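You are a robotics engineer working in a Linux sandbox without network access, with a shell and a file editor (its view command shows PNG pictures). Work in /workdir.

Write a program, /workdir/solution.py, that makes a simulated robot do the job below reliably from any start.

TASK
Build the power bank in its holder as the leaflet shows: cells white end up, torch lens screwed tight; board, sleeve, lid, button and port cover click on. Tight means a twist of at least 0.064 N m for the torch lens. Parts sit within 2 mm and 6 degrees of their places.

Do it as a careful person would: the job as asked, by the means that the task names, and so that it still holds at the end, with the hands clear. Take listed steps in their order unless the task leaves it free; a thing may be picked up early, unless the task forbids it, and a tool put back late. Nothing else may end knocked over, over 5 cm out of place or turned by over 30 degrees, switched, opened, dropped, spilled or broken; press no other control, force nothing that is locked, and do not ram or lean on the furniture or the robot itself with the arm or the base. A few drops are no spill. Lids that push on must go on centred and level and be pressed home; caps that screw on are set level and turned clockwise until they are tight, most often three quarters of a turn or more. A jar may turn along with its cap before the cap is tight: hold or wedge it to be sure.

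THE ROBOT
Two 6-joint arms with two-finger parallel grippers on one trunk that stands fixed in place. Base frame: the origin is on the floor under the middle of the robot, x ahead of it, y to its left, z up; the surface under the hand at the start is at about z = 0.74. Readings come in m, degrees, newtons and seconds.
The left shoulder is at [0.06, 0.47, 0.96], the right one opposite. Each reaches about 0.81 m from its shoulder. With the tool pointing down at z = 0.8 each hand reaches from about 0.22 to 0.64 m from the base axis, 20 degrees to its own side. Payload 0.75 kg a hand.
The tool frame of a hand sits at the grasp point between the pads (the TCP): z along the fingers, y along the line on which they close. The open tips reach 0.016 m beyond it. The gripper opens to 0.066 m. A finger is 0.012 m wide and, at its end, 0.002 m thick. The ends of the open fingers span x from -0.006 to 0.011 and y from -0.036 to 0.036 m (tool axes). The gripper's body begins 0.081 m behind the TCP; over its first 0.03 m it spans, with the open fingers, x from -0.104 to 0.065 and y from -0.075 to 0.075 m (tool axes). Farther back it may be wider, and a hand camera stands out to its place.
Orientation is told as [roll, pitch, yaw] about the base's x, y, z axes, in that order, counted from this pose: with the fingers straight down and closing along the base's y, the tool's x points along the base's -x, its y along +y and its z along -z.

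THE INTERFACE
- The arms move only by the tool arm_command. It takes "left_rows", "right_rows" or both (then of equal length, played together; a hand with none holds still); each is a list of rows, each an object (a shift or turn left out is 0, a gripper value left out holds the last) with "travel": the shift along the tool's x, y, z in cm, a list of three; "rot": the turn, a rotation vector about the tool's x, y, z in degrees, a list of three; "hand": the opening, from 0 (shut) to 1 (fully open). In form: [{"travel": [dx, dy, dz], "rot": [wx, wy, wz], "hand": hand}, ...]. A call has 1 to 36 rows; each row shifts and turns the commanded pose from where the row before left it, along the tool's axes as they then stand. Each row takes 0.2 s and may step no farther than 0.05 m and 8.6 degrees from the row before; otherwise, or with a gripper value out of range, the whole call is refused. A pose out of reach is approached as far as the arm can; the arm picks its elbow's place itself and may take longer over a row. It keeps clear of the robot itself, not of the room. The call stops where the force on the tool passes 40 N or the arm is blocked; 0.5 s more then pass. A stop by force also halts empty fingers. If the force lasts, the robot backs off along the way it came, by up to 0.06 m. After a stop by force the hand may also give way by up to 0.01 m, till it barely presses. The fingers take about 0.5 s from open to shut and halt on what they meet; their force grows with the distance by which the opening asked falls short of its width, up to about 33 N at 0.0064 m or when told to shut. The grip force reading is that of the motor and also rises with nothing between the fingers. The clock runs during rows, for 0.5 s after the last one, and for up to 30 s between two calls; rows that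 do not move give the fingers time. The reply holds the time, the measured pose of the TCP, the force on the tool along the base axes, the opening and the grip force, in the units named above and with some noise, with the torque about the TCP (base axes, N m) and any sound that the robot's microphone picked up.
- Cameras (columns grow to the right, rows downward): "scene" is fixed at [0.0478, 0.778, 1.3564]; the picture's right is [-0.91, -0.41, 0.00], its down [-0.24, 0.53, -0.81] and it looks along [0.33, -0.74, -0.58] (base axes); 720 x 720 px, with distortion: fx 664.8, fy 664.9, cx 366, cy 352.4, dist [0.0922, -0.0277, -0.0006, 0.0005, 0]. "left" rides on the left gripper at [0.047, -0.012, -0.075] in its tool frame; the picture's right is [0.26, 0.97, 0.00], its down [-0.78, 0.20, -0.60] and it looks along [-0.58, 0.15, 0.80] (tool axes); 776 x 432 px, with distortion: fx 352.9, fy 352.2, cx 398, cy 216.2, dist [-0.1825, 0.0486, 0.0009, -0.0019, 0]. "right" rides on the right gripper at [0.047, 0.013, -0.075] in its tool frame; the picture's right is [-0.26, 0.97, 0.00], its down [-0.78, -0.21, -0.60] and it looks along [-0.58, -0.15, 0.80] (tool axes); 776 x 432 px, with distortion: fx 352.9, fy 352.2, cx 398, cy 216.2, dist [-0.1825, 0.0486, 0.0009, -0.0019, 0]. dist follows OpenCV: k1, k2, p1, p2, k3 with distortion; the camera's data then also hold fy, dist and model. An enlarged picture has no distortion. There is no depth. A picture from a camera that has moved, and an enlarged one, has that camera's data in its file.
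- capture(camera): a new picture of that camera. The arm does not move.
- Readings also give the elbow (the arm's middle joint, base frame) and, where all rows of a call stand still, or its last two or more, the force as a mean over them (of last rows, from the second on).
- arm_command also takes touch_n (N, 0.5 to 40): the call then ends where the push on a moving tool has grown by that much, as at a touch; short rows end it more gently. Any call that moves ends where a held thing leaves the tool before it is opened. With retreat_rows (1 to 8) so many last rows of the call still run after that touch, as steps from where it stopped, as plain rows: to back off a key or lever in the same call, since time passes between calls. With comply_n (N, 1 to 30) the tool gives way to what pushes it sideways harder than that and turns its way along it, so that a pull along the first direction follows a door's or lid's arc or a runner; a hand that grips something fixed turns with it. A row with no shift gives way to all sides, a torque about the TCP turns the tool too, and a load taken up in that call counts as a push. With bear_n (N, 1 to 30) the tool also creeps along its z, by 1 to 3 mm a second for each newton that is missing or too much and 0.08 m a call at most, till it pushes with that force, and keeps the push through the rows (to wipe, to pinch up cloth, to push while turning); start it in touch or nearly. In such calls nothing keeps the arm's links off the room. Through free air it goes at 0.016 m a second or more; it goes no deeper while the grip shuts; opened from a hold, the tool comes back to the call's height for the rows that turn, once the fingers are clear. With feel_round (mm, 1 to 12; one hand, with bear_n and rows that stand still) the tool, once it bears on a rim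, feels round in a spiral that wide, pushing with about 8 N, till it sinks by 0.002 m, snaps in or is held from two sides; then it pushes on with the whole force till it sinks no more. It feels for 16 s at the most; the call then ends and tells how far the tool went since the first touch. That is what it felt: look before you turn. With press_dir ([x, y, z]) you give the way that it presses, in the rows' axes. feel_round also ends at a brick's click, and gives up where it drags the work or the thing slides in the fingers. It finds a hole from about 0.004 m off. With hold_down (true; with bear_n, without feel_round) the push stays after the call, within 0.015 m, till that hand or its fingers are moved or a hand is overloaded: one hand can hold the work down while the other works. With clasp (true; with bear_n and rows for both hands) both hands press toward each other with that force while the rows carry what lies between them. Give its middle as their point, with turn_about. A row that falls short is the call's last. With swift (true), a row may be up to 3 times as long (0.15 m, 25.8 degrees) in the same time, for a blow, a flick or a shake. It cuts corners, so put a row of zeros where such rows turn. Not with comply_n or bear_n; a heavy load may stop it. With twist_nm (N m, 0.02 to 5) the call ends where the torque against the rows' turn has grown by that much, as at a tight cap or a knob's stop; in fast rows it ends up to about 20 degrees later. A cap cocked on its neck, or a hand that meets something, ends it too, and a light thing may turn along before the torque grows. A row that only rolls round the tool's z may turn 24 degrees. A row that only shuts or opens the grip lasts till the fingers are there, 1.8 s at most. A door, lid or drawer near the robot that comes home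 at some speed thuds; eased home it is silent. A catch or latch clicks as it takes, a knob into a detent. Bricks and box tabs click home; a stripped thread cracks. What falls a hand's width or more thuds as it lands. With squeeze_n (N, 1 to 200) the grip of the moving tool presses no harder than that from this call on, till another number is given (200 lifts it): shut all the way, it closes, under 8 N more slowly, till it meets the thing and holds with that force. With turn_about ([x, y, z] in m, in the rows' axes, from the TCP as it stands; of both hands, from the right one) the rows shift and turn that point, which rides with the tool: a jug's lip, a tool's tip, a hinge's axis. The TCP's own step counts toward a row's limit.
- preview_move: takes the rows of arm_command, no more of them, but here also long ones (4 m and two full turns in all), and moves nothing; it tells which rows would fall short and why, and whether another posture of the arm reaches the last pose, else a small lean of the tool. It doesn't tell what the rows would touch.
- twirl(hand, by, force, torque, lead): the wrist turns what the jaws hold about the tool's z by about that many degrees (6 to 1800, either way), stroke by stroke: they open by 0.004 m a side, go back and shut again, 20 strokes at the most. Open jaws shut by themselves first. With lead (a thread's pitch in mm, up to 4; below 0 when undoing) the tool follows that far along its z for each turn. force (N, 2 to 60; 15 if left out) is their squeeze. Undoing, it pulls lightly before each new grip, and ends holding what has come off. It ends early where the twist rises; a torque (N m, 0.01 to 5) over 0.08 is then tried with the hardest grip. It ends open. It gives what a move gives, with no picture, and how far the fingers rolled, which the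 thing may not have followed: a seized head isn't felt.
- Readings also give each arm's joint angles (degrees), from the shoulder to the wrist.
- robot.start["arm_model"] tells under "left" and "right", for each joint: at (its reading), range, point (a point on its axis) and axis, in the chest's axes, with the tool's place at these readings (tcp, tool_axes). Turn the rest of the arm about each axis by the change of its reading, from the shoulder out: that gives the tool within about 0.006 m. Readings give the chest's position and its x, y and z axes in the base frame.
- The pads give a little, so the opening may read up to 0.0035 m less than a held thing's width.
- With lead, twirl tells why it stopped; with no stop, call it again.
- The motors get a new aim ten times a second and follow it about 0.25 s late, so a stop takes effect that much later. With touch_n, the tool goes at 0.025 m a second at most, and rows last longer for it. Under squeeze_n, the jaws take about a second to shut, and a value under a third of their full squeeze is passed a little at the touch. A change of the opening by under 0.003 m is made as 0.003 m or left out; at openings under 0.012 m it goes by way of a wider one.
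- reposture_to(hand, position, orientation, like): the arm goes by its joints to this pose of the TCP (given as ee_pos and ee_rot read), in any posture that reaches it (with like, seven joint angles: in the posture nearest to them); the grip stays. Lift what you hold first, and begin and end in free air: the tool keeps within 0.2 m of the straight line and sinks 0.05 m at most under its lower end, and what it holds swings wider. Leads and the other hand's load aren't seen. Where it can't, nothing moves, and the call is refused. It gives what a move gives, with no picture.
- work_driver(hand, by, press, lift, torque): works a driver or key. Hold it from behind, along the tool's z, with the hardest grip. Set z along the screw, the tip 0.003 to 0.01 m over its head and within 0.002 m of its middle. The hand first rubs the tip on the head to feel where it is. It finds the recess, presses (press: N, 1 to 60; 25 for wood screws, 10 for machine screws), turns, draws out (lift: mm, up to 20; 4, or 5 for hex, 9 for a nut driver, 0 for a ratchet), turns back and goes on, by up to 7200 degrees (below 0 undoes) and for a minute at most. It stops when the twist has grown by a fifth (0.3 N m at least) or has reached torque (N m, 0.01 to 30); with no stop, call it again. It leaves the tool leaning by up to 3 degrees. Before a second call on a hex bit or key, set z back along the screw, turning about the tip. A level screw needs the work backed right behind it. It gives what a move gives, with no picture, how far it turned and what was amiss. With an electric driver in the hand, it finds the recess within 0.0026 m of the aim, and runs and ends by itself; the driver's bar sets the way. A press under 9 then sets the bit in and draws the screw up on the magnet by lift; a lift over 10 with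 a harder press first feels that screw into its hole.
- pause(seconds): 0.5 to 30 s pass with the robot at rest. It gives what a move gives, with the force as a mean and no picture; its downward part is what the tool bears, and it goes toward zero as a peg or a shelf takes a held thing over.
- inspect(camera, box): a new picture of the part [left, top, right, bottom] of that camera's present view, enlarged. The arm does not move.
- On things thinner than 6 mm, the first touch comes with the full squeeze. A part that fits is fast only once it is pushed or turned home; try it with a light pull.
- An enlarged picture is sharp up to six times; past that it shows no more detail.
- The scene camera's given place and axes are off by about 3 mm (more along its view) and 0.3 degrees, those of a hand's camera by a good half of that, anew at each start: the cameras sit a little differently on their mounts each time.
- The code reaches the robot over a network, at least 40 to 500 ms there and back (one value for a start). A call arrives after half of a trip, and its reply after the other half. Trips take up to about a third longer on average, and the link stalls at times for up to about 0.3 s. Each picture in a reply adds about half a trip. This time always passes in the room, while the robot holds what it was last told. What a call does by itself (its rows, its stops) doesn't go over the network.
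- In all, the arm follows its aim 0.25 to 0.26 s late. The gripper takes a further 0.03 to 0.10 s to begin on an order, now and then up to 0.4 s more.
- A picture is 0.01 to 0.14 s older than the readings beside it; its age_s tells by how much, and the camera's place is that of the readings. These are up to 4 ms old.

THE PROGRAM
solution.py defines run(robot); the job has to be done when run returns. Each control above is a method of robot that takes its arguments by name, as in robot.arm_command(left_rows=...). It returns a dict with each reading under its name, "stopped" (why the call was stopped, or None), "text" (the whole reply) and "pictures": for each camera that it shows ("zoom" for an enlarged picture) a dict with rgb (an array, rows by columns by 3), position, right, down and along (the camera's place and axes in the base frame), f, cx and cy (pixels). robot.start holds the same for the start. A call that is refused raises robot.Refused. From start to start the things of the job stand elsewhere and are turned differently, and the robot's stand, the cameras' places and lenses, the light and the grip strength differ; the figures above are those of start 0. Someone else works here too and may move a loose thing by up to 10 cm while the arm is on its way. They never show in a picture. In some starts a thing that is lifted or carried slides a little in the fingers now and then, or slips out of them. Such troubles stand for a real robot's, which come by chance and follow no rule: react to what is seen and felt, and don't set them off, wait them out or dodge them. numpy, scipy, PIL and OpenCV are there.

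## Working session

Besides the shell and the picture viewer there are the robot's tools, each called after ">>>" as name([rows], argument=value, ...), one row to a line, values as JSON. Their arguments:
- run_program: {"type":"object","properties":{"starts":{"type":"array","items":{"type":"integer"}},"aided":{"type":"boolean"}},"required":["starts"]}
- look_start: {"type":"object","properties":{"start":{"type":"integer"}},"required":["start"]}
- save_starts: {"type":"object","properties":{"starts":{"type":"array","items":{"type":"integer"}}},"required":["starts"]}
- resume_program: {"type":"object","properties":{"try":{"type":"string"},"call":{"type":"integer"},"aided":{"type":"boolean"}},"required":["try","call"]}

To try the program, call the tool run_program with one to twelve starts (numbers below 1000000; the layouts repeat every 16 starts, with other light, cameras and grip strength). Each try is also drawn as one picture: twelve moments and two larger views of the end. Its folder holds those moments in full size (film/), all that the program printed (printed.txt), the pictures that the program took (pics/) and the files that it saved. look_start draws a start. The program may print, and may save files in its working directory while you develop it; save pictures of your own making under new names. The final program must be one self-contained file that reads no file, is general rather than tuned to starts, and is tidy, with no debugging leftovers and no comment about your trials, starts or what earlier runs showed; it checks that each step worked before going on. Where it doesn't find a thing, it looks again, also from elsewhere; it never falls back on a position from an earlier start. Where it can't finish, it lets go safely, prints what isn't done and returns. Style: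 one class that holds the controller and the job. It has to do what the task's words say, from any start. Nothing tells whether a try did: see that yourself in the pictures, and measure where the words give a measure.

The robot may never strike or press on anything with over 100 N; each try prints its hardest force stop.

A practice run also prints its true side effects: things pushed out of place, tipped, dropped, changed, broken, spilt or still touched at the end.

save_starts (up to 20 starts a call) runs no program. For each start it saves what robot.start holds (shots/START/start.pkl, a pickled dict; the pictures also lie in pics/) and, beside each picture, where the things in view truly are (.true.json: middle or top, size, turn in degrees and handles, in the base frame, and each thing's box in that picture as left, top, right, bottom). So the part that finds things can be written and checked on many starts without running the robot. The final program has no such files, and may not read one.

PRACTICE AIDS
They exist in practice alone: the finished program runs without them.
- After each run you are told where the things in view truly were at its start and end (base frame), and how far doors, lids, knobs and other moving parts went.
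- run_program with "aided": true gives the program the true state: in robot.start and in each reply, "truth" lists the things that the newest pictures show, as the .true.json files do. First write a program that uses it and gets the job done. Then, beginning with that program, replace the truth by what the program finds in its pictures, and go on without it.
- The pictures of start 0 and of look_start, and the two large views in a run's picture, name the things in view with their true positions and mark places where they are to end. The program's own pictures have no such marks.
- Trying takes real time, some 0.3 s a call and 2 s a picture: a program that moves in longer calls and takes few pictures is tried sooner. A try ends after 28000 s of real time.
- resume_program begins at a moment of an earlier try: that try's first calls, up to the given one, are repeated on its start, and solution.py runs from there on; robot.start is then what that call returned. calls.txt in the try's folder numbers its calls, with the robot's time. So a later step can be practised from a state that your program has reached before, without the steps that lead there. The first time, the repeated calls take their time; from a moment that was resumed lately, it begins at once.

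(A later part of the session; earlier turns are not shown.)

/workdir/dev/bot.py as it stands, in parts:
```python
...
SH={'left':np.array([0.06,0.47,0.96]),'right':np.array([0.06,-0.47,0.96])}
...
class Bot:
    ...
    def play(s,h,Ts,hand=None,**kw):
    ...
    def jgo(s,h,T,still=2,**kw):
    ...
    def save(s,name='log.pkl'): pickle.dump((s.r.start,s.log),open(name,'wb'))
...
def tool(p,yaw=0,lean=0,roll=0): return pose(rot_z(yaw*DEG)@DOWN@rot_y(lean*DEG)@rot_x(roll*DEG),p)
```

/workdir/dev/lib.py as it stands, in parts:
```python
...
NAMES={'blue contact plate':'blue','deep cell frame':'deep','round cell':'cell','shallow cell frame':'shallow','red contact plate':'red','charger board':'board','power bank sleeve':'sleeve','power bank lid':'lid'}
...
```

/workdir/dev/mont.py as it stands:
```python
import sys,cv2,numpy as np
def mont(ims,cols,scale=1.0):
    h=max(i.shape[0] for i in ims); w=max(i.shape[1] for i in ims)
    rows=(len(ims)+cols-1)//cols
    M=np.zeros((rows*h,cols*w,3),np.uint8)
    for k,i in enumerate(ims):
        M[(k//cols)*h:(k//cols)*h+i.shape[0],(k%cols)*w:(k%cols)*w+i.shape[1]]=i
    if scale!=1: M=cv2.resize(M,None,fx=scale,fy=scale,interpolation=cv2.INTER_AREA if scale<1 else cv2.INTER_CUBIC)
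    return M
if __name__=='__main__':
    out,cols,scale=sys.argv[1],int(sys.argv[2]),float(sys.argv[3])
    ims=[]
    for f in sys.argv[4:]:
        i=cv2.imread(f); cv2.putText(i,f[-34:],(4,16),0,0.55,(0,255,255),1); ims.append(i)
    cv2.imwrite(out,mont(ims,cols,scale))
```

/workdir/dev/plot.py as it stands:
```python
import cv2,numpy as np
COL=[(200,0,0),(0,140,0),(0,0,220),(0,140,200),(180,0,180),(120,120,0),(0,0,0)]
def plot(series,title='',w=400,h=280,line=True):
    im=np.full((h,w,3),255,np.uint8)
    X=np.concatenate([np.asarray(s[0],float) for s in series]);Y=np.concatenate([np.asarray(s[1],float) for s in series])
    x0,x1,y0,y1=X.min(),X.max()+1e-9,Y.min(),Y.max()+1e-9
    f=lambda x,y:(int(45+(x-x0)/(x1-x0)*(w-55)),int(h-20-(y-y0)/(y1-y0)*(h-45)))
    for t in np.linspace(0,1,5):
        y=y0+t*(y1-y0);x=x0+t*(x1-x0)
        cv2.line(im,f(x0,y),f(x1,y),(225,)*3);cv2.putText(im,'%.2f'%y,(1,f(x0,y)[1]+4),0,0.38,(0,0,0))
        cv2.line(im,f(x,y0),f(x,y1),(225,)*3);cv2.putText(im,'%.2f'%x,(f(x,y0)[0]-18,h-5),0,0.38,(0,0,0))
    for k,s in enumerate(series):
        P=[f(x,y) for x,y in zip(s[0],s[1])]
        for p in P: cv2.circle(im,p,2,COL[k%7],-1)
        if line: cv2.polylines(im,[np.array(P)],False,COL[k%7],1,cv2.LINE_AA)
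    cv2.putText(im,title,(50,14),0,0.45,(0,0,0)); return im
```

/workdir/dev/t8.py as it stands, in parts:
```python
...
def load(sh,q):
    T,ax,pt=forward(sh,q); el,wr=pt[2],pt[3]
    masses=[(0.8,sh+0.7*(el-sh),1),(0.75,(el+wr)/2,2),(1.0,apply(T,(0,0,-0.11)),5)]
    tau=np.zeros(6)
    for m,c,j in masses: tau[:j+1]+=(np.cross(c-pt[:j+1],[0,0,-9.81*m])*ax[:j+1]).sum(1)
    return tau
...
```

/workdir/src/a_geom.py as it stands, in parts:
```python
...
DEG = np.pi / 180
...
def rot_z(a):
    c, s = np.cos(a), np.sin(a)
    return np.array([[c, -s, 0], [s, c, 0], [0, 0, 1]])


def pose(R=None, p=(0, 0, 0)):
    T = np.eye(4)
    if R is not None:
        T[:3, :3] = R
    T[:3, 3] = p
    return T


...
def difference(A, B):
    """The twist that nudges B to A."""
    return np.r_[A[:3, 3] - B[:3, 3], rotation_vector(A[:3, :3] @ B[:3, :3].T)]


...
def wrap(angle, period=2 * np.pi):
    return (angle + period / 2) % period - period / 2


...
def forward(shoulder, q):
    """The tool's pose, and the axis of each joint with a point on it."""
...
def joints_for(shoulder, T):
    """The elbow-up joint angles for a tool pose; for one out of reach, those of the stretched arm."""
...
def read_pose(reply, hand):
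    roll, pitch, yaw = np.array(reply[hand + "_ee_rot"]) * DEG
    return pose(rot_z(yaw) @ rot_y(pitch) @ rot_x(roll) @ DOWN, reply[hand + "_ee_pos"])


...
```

```bash
cd /workdir; cat > dev/t6.py <<'E'
exec(open('/workdir/dev/lib.py').read())
from plot import plot
sh=SH['left']; ims=[]
st,log=pickle.load(open('runs/014_start1/log.pkl','rb'))
L=[l for l in log if len(l)==7]
for j in range(6):
    X=np.array([l[5][1] for l in L if l[5][0]==j]); Q=np.array([l[6]/DEG for l in L if l[5][0]==j])
    ims.append(plot([(X,Q[:,j])],'joint %d: step by pulse'%j,520,330,line=False)); print(j,Q.std(0).round(2))
cv2.imwrite('dev/v/a.png',mont(ims,3))
E
python3 dev/t6.py
```

```text
0 [0.16 0.03 0.06 0.07 0.12 0.08]
1 [0.03 0.48 0.1  0.12 0.14 0.1 ]
2 [0.03 0.05 0.3  0.11 0.21 0.07]
3 [0.02 0.03 0.07 0.23 0.09 0.06]
4 [0.02 0.04 0.08 0.07 0.3  0.04]
5 [0.02 0.03 0.05 0.07 0.06 0.2 ]
```

View /workdir/dev/v/a.png

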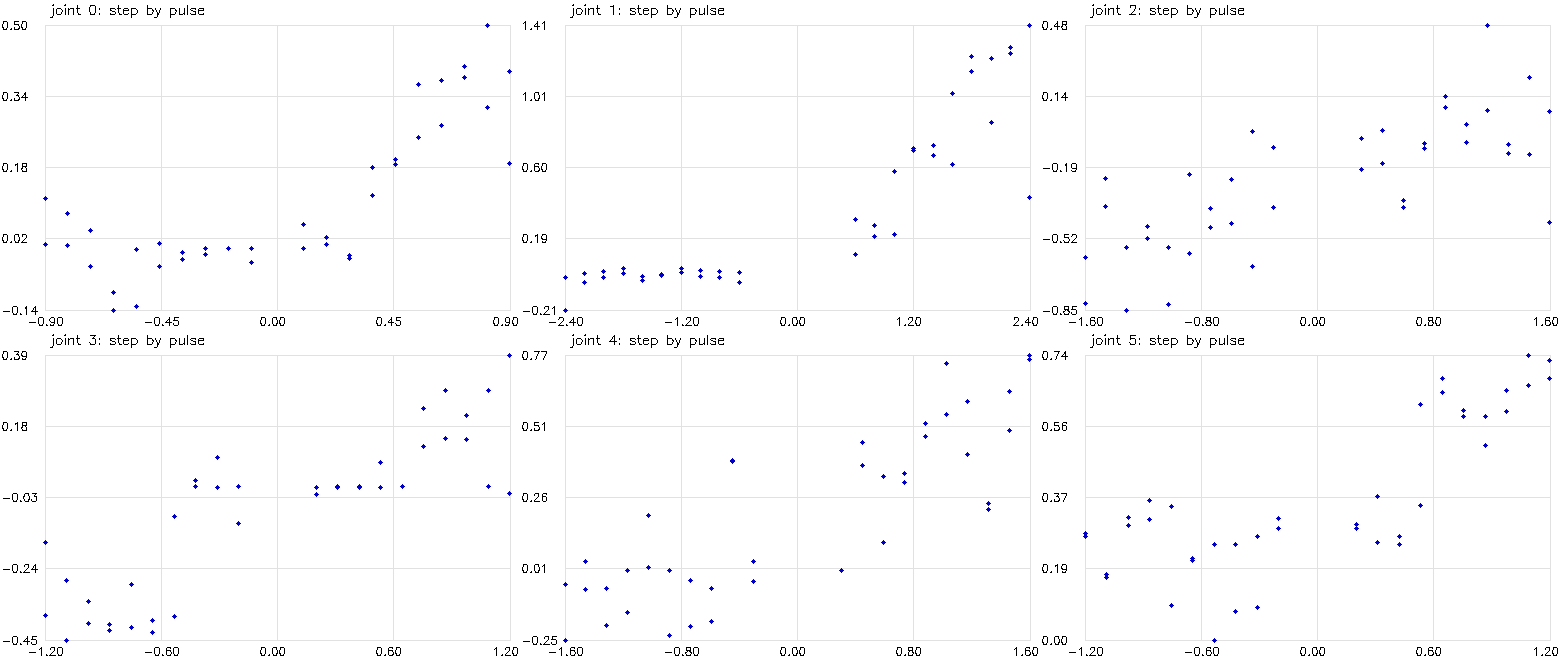

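```bash
cd /workdir; cat > dev/e9.py <<'E'
def run(robot):
    b=Bot(robot); h='left'; sh=SH[h]
    T0=tool([0.40,0.14,0.90],0); b.jgo(h,T0,still=10); q0=joints_for(sh,T0)
    for k in range(6): b.play(h,[T0]*30)
    for j,st in ((0,0.04),(4,0.08),(2,0.08)):
      for mode in ('plain','roll'):
        for k in list(range(1,17))+list(range(15,-1,-1)):
            q=q0.copy(); q[j]+=k*st*DEG; T=forward(sh,q)[0]
            b.play(h,[T,T] if mode=='plain' else [T@pose(rot_z(2*DEG)),T]); b.log[-1]+=((j,mode,k*st),q0)
    b.save()
E
cat src/a_geom.py dev/bot.py dev/e9.py > solution.py
```

```text
(no output)
```

>>> run_program(starts=[1], aided=true)

```text
start 1: the program ran to its end; ended at 233 s after 199 calls; force stops 0; side effects: none; picture: runs/015_start1/film.png
truly, at the start (base frame, m): blue contact plate middle [0.401, -0.06, 0.752], turned -94.0 degrees; deep cell frame middle [0.407, 0.142, 0.752], turned -98.0 degrees; round cell middle [0.557, 0.377, 0.776], turned -90.0 degrees; round cell middle [0.557, 0.341, 0.776], turned -90.0 degrees; round cell middle [0.557, 0.305, 0.776], turned -90.0 degrees; round cell middle [0.557, 0.269, 0.776], turned -90.0 degrees; round cell middle [0.588, 0.192, 0.772], turned 165.0 degrees; round cell middle [0.419, 0.412, 0.772], turned 161.0 degrees; round cell middle [0.458, 0.241, 0.772], turned -157.0 degrees; round cell middle [0.519, 0.305, 0.776], turned -90.0 degrees; round cell middle [0.519, 0.269, 0.776], turned -90.0 degrees; round cell middle [0.519, 0.233, 0.776], turned -90.0 degrees; shallow cell frame middle [0.442, -0.353, 0.746], turned 15.0 degrees; red contact plate middle [0.489, -0.066, 0.756], turned -94.0 degrees; charger board middle [0.709, -0.255, 0.747], turned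 106.0 degrees; power bank sleeve middle [0.576, -0.25, 0.781], turned -75.0 degrees
truly, at the end (base frame, m): blue contact plate middle [0.401, -0.06, 0.752], turned -94.0 degrees; deep cell frame middle [0.407, 0.142, 0.752], turned -98.0 degrees; round cell middle [0.557, 0.377, 0.776], turned -90.0 degrees; round cell middle [0.557, 0.341, 0.776], turned -90.0 degrees; round cell middle [0.557, 0.305, 0.776], turned -90.0 degrees; round cell middle [0.557, 0.269, 0.776], turned -90.0 degrees; round cell middle [0.588, 0.192, 0.772], turned 165.0 degrees; round cell middle [0.419, 0.412, 0.772], turned 161.0 degrees; round cell middle [0.458, 0.241, 0.772], turned -157.0 degrees; round cell middle [0.519, 0.305, 0.776], turned -90.0 degrees; round cell middle [0.519, 0.269, 0.776], turned -90.0 degrees; round cell middle [0.519, 0.233, 0.776], turned -90.0 degrees; shallow cell frame middle [0.442, -0.353, 0.746], turned 15.0 degrees; red contact plate middle [0.489, -0.066, 0.756], turned -94.0 degrees; charger board middle [0.709, -0.255, 0.747], turned 106.0 degrees; power bank sleeve middle [0.576, -0.25, 0.781], turned -75.0 degrees
```

```bash
cd /workdir; cat > dev/t6.py <<'E'
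exec(open('/workdir/dev/lib.py').read())
from plot import plot
sh=SH['left']; ims=[]
st,log=pickle.load(open('runs/015_start1/log.pkl','rb'))
L=[l for l in log if len(l)==7]; q0=L[0][6]
for j in (0,4,2):
    S=[];A=[]
    for sg in('plain','roll'):
        X=np.array([l[5][2] for l in L if l[5][:2]==(j,sg)]); Q=np.array([(joints_for(sh,read_pose(l[3],'left'))-q0)/DEG for l in L if l[5][:2]==(j,sg)])
        S.append((X,Q[:,j])); A.append(plot([(np.arange(len(X)),Q[:,k]-(X if k==j else 0)) for k in range(6)],'all %s'%sg,500,300))
    ims+=[plot(S,'joint %d plain blue, roll green'%j,500,300)]+A
cv2.imwrite('dev/v/a.png',mont(ims,3))
E
python3 dev/t6.py
```

```text
(no output)
```

View /workdir/dev/v/a.png

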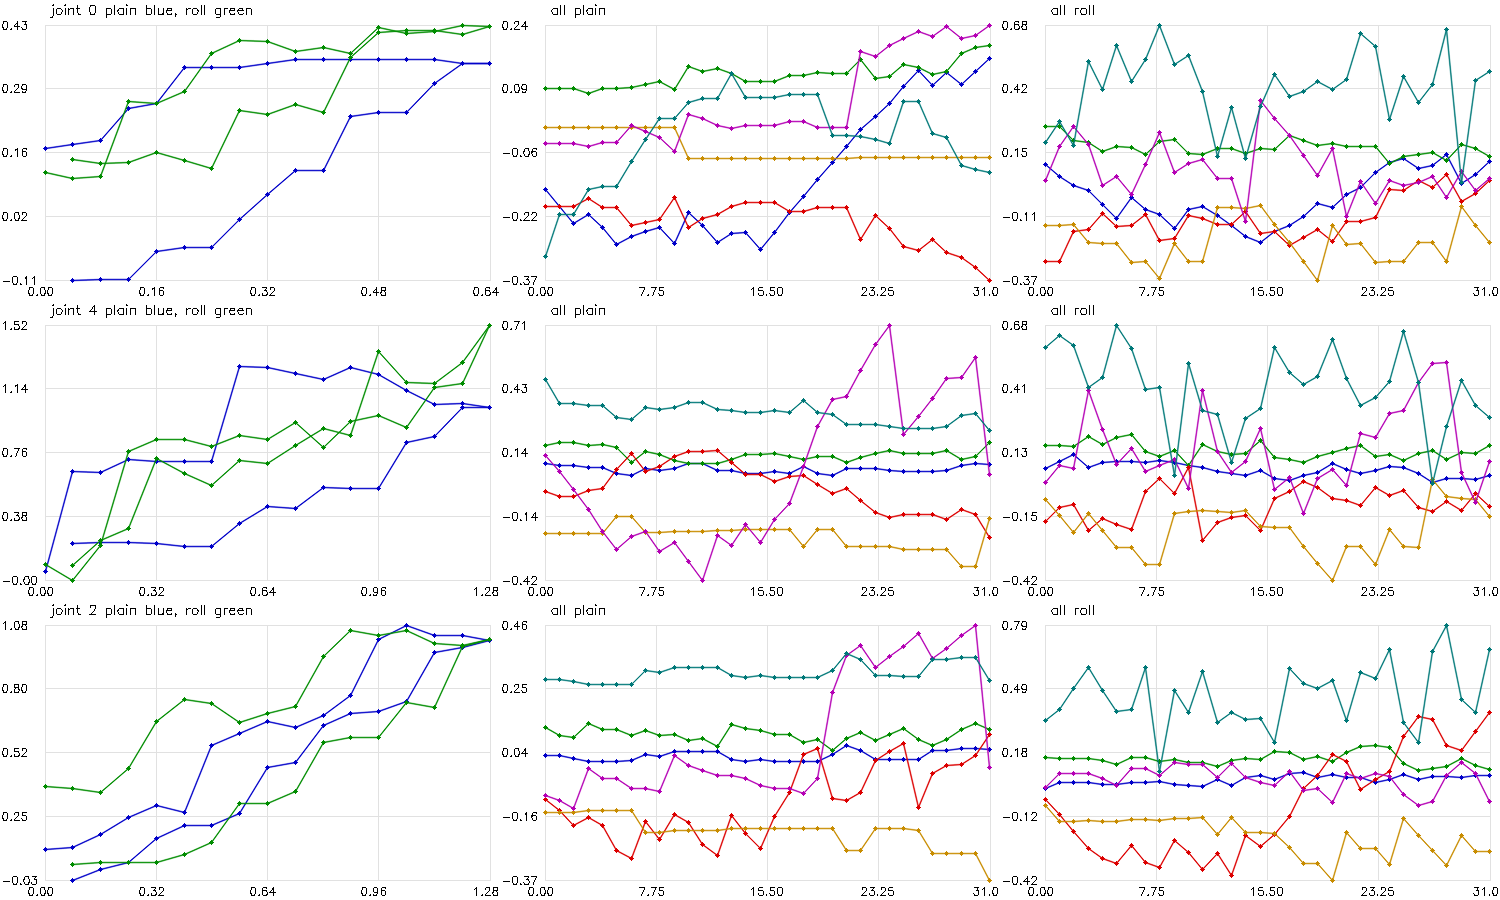

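```bash
cd /workdir; cat > dev/t6.py <<'E'
exec(open('/workdir/dev/lib.py').read())
sh=SH['left']
st,log=pickle.load(open('runs/013_start1/log.pkl','rb'))
L=[l for l in log if len(l)==7]
for j in (0,2,4):
  for sg in (1,-1):
    S=[l for l in L if l[5][:2]==(j,sg)]
    E=np.array([(joints_for(sh,read_pose(l[3],'left'))-joints_for(sh,l[2]))/DEG for l in S]); x=np.arange(len(E)); E-=np.polyval(np.polyfit(x,E,1),x[:,None])
    best=[]
    for o in np.ndindex(8,8,8 if j else 1):
        P=np.array([joints_for(sh,pose(l[2][:3,:3],np.round(l[2][:3,3]*1000+np.array(o)/8)/1000-np.array(o)/8000))-joints_for(sh,l[2]) for l in S])/DEG
        best.append((np.corrcoef(P[:,2],E[:,2])[0,1].round(2),np.corrcoef(P[:,0],E[:,0])[0,1].round(2),P[:,2].std().round(2),o))
    print(j,sg,E.std(0).round(2),max(best),'corr q2,q4',np.corrcoef(E[:,2],E[:,4])[0,1].round(2))
S=[l for l in L if l[5][0]==0]
print(np.array([np.r_[difference(read_pose(l[3],'left'),l[2])*np.r_[[1000]*3,[1/DEG]*3]] for l in S[:14]]).round(2))
E
python3 dev/t6.py
```

```text
0 1 [0.06 0.04 0.2  0.1  0.18 0.1 ] (np.float64(0.35), np.float64(0.13), np.float64(0.12), (2, 5, 0)) corr q2,q4 -0.68
0 -1 [0.11 0.04 0.2  0.08 0.16 0.1 ] (np.float64(0.55), np.float64(-0.05), np.float64(0.12), (2, 6, 0)) corr q2,q4 -0.73
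2 1 [0.02 0.04 0.22 0.09 0.1  0.1 ] (np.float64(0.37), np.float64(0.14), np.float64(0.09), (7, 7, 0)) corr q2,q4 -0.14
2 -1 [0.03 0.04 0.31 0.11 0.16 0.12] (np.float64(0.58), np.float64(0.03), np.float64(0.08), (4, 0, 7)) corr q2,q4 -0.82
4 1 [0.02 0.02 0.13 0.05 0.2  0.08] (np.float64(0.32), np.float64(0.03), np.float64(0.1), (7, 4, 7)) corr q2,q4 -0.13
4 -1 [0.02 0.03 0.15 0.08 0.21 0.09] (np.float64(0.36), np.float64(0.12), np.float64(0.14), (4, 4, 4)) corr q2,q4 -0.46
[[ 0.8  -0.5   1.1   0.1   0.1  -0.  ]
 [ 0.6  -0.7   0.8   0.    0.2  -0.1 ]
 [ 0.92  0.11  0.6  -0.    0.3  -0.03]
 [ 0.82  0.01  0.5  -0.1   0.3  -0.03]
 [ 0.23  0.92  0.3   0.2   0.4  -0.06]
 [-0.67 -0.38  0.5   0.1   0.5  -0.06]
 [ 0.15  0.63  0.7   0.1   0.5  -0.09]
 [-0.85 -0.77  0.7   0.2   0.3  -0.09]
 [-0.03 -0.15  0.6   0.1   0.4  -0.12]
 [-0.03  0.75 -0.7  -0.    0.4  -0.02]
 [ 0.58  1.16 -0.9   0.2   0.2  -0.05]
 [-0.02 -0.34  0.   -0.    0.3  -0.15]
 [ 1.8  -0.93  2.4  -0.2   0.1   0.02]
 [ 1.8  -0.63  2.3  -0.2   0.2   0.02]]
```

```bash
cd /workdir; cat > dev/t6.py <<'E'
exec(open('/workdir/dev/lib.py').read())
import glob
for s in range(16):
    T={}
    for f in glob.glob('shots/%d/pics/*.true.json'%s):
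        j=json.load(open(f)); j=j if isinstance(j,list) else j.get('things',j)
        for t in j: T[(t['name'],tuple(t['centre']))]=t
    line='%2d '%s; far=0
    for n in ('blue','red','board','shallow','sleeve','lid','deep'):
        for t in T.values():
            if NAMES.get(t['name'])==n:
                c=np.array(t['centre']); h='left' if c[1]>0 else 'right'; d=c-SH[h]
                line+='%s(%.2f,%.2f) %s%.2f/%2.0f  '%(n[:3],c[0],c[1],h[0],np.hypot(*d[:2]),abs(wrap(t['yaw']*DEG-np.arctan2(d[1],d[0]),np.pi))/DEG)
    print(line,'cell %.2f'%max(np.hypot(*(np.array(t['centre'])-SH['left'])[:2]) for t in T.values() if t['name']=='round cell'))
E
python3 dev/t6.py
```

```text
 0 blu(0.34,-0.06) r0.50/35  red(0.43,-0.06) r0.55/43  boa(0.52,-0.05) r0.62/49  sha(0.32,-0.34) r0.30/82  sle(0.54,-0.28) r0.51/ 8  dee(0.35,0.19) l0.40/47   cell 0.58
 1 blu(0.40,-0.06) r0.53/36  red(0.49,-0.07) r0.59/43  boa(0.71,-0.26) r0.68/88  sha(0.44,-0.35) r0.40/ 2  sle(0.58,-0.25) r0.56/82  dee(0.41,0.14) l0.48/55   cell 0.60
 2 blu(0.30,-0.07) r0.46/31  red(0.39,-0.07) r0.51/40  boa(0.49,-0.13) r0.54/80  sha(0.34,-0.24) r0.36/56  sle(0.55,-0.27) r0.53/71  dee(0.34,0.07) l0.49/21   cell 0.51
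 3 blu(0.34,-0.13) r0.44/46  red(0.42,-0.12) r0.51/53  boa(0.49,-0.13) r0.55/70  sha(0.35,-0.32) r0.33/86  sle(0.63,-0.26) r0.61/70  dee(0.36,0.26) l0.37/41   cell 0.58
 4 blu(0.38,-0.16) r0.44/47  red(0.47,-0.16) r0.51/53  boa(0.71,-0.32) r0.67/59  sha(0.41,-0.37) r0.36/51  sle(0.57,-0.34) r0.53/71  dee(0.42,-0.01) r0.58/82   cell 0.68
 5 blu(0.38,-0.03) r0.55/33  red(0.47,-0.03) r0.60/40  boa(0.59,0.11) l0.64/62  sha(0.41,-0.19) r0.45/21  sle(0.68,-0.20) r0.68/ 5  dee(0.43,0.12) l0.51/47   cell 0.60
 6 blu(0.36,-0.08) r0.49/41  red(0.45,-0.07) r0.56/48  boa(0.53,-0.06) r0.62/53  sha(0.37,-0.23) r0.39/20  sle(0.62,-0.26) r0.60/84  dee(0.37,0.14) l0.45/75   cell 0.57
 7 blu(0.46,-0.14) r0.52/50  red(0.54,-0.14) r0.59/56  boa(0.63,-0.14) r0.66/60  sha(0.45,-0.38) r0.40/60  sle(0.58,-0.30) r0.55/22  dee(0.47,0.10) l0.55/13   cell 0.66
 8 blu(0.34,-0.21) r0.38/47  red(0.43,-0.21) r0.45/54  boa(0.52,-0.21) r0.53/60  sha(0.33,-0.37) r0.29/41  sle(0.62,-0.44) r0.56/58  dee(0.39,-0.05) r0.53/ 8   cell 0.62
 9 blu(0.35,-0.07) r0.49/36  red(0.44,-0.07) r0.55/44  boa(0.56,-0.19) r0.57/ 9  sha(0.42,-0.24) r0.43/51  sle(0.64,-0.27) r0.61/17  dee(0.30,0.12) l0.42/35   cell 0.63
10 blu(0.46,-0.05) r0.58/44  red(0.54,-0.05) r0.64/50  boa(0.63,-0.04) r0.71/54  sha(0.46,-0.24) r0.46/50  sle(0.67,-0.25) r0.64/ 5  dee(0.47,0.11) l0.55/61   cell 0.63
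11 blu(0.45,-0.03) r0.59/41  red(0.54,-0.03) r0.65/47  boa(0.44,-0.15) r0.50/80  sha(0.45,-0.27) r0.44/89  sle(0.72,-0.16) r0.73/22  dee(0.49,0.17) l0.52/30   cell 0.59
12 blu(0.35,-0.07) r0.49/36  red(0.44,-0.07) r0.55/44  boa(0.53,-0.07) r0.61/50  sha(0.35,-0.23) r0.38/45  sle(0.64,-0.21) r0.63/85  dee(0.36,0.09) l0.49/36   cell 0.63
13 blu(0.28,-0.00) r0.52/23  red(0.37,-0.01) r0.56/31  boa(0.43,0.01) l0.59/47  sha(0.31,-0.15) r0.41/74  sle(0.48,-0.25) r0.47/14  dee(0.30,0.14) l0.40/77   cell 0.42
14 blu(0.28,-0.10) r0.43/30  red(0.37,-0.10) r0.48/39  boa(0.46,-0.11) r0.54/46  sha(0.30,-0.26) r0.32/63  sle(0.57,-0.29) r0.54/83  dee(0.28,0.24) l0.32/62   cell 0.64
15 blu(0.40,-0.13) r0.48/44  red(0.49,-0.13) r0.55/51  boa(0.68,-0.34) r0.64/65  sha(0.36,-0.28) r0.36/57  sle(0.57,-0.31) r0.53/81  dee(0.42,0.19) l0.46/25   cell 0.63
```

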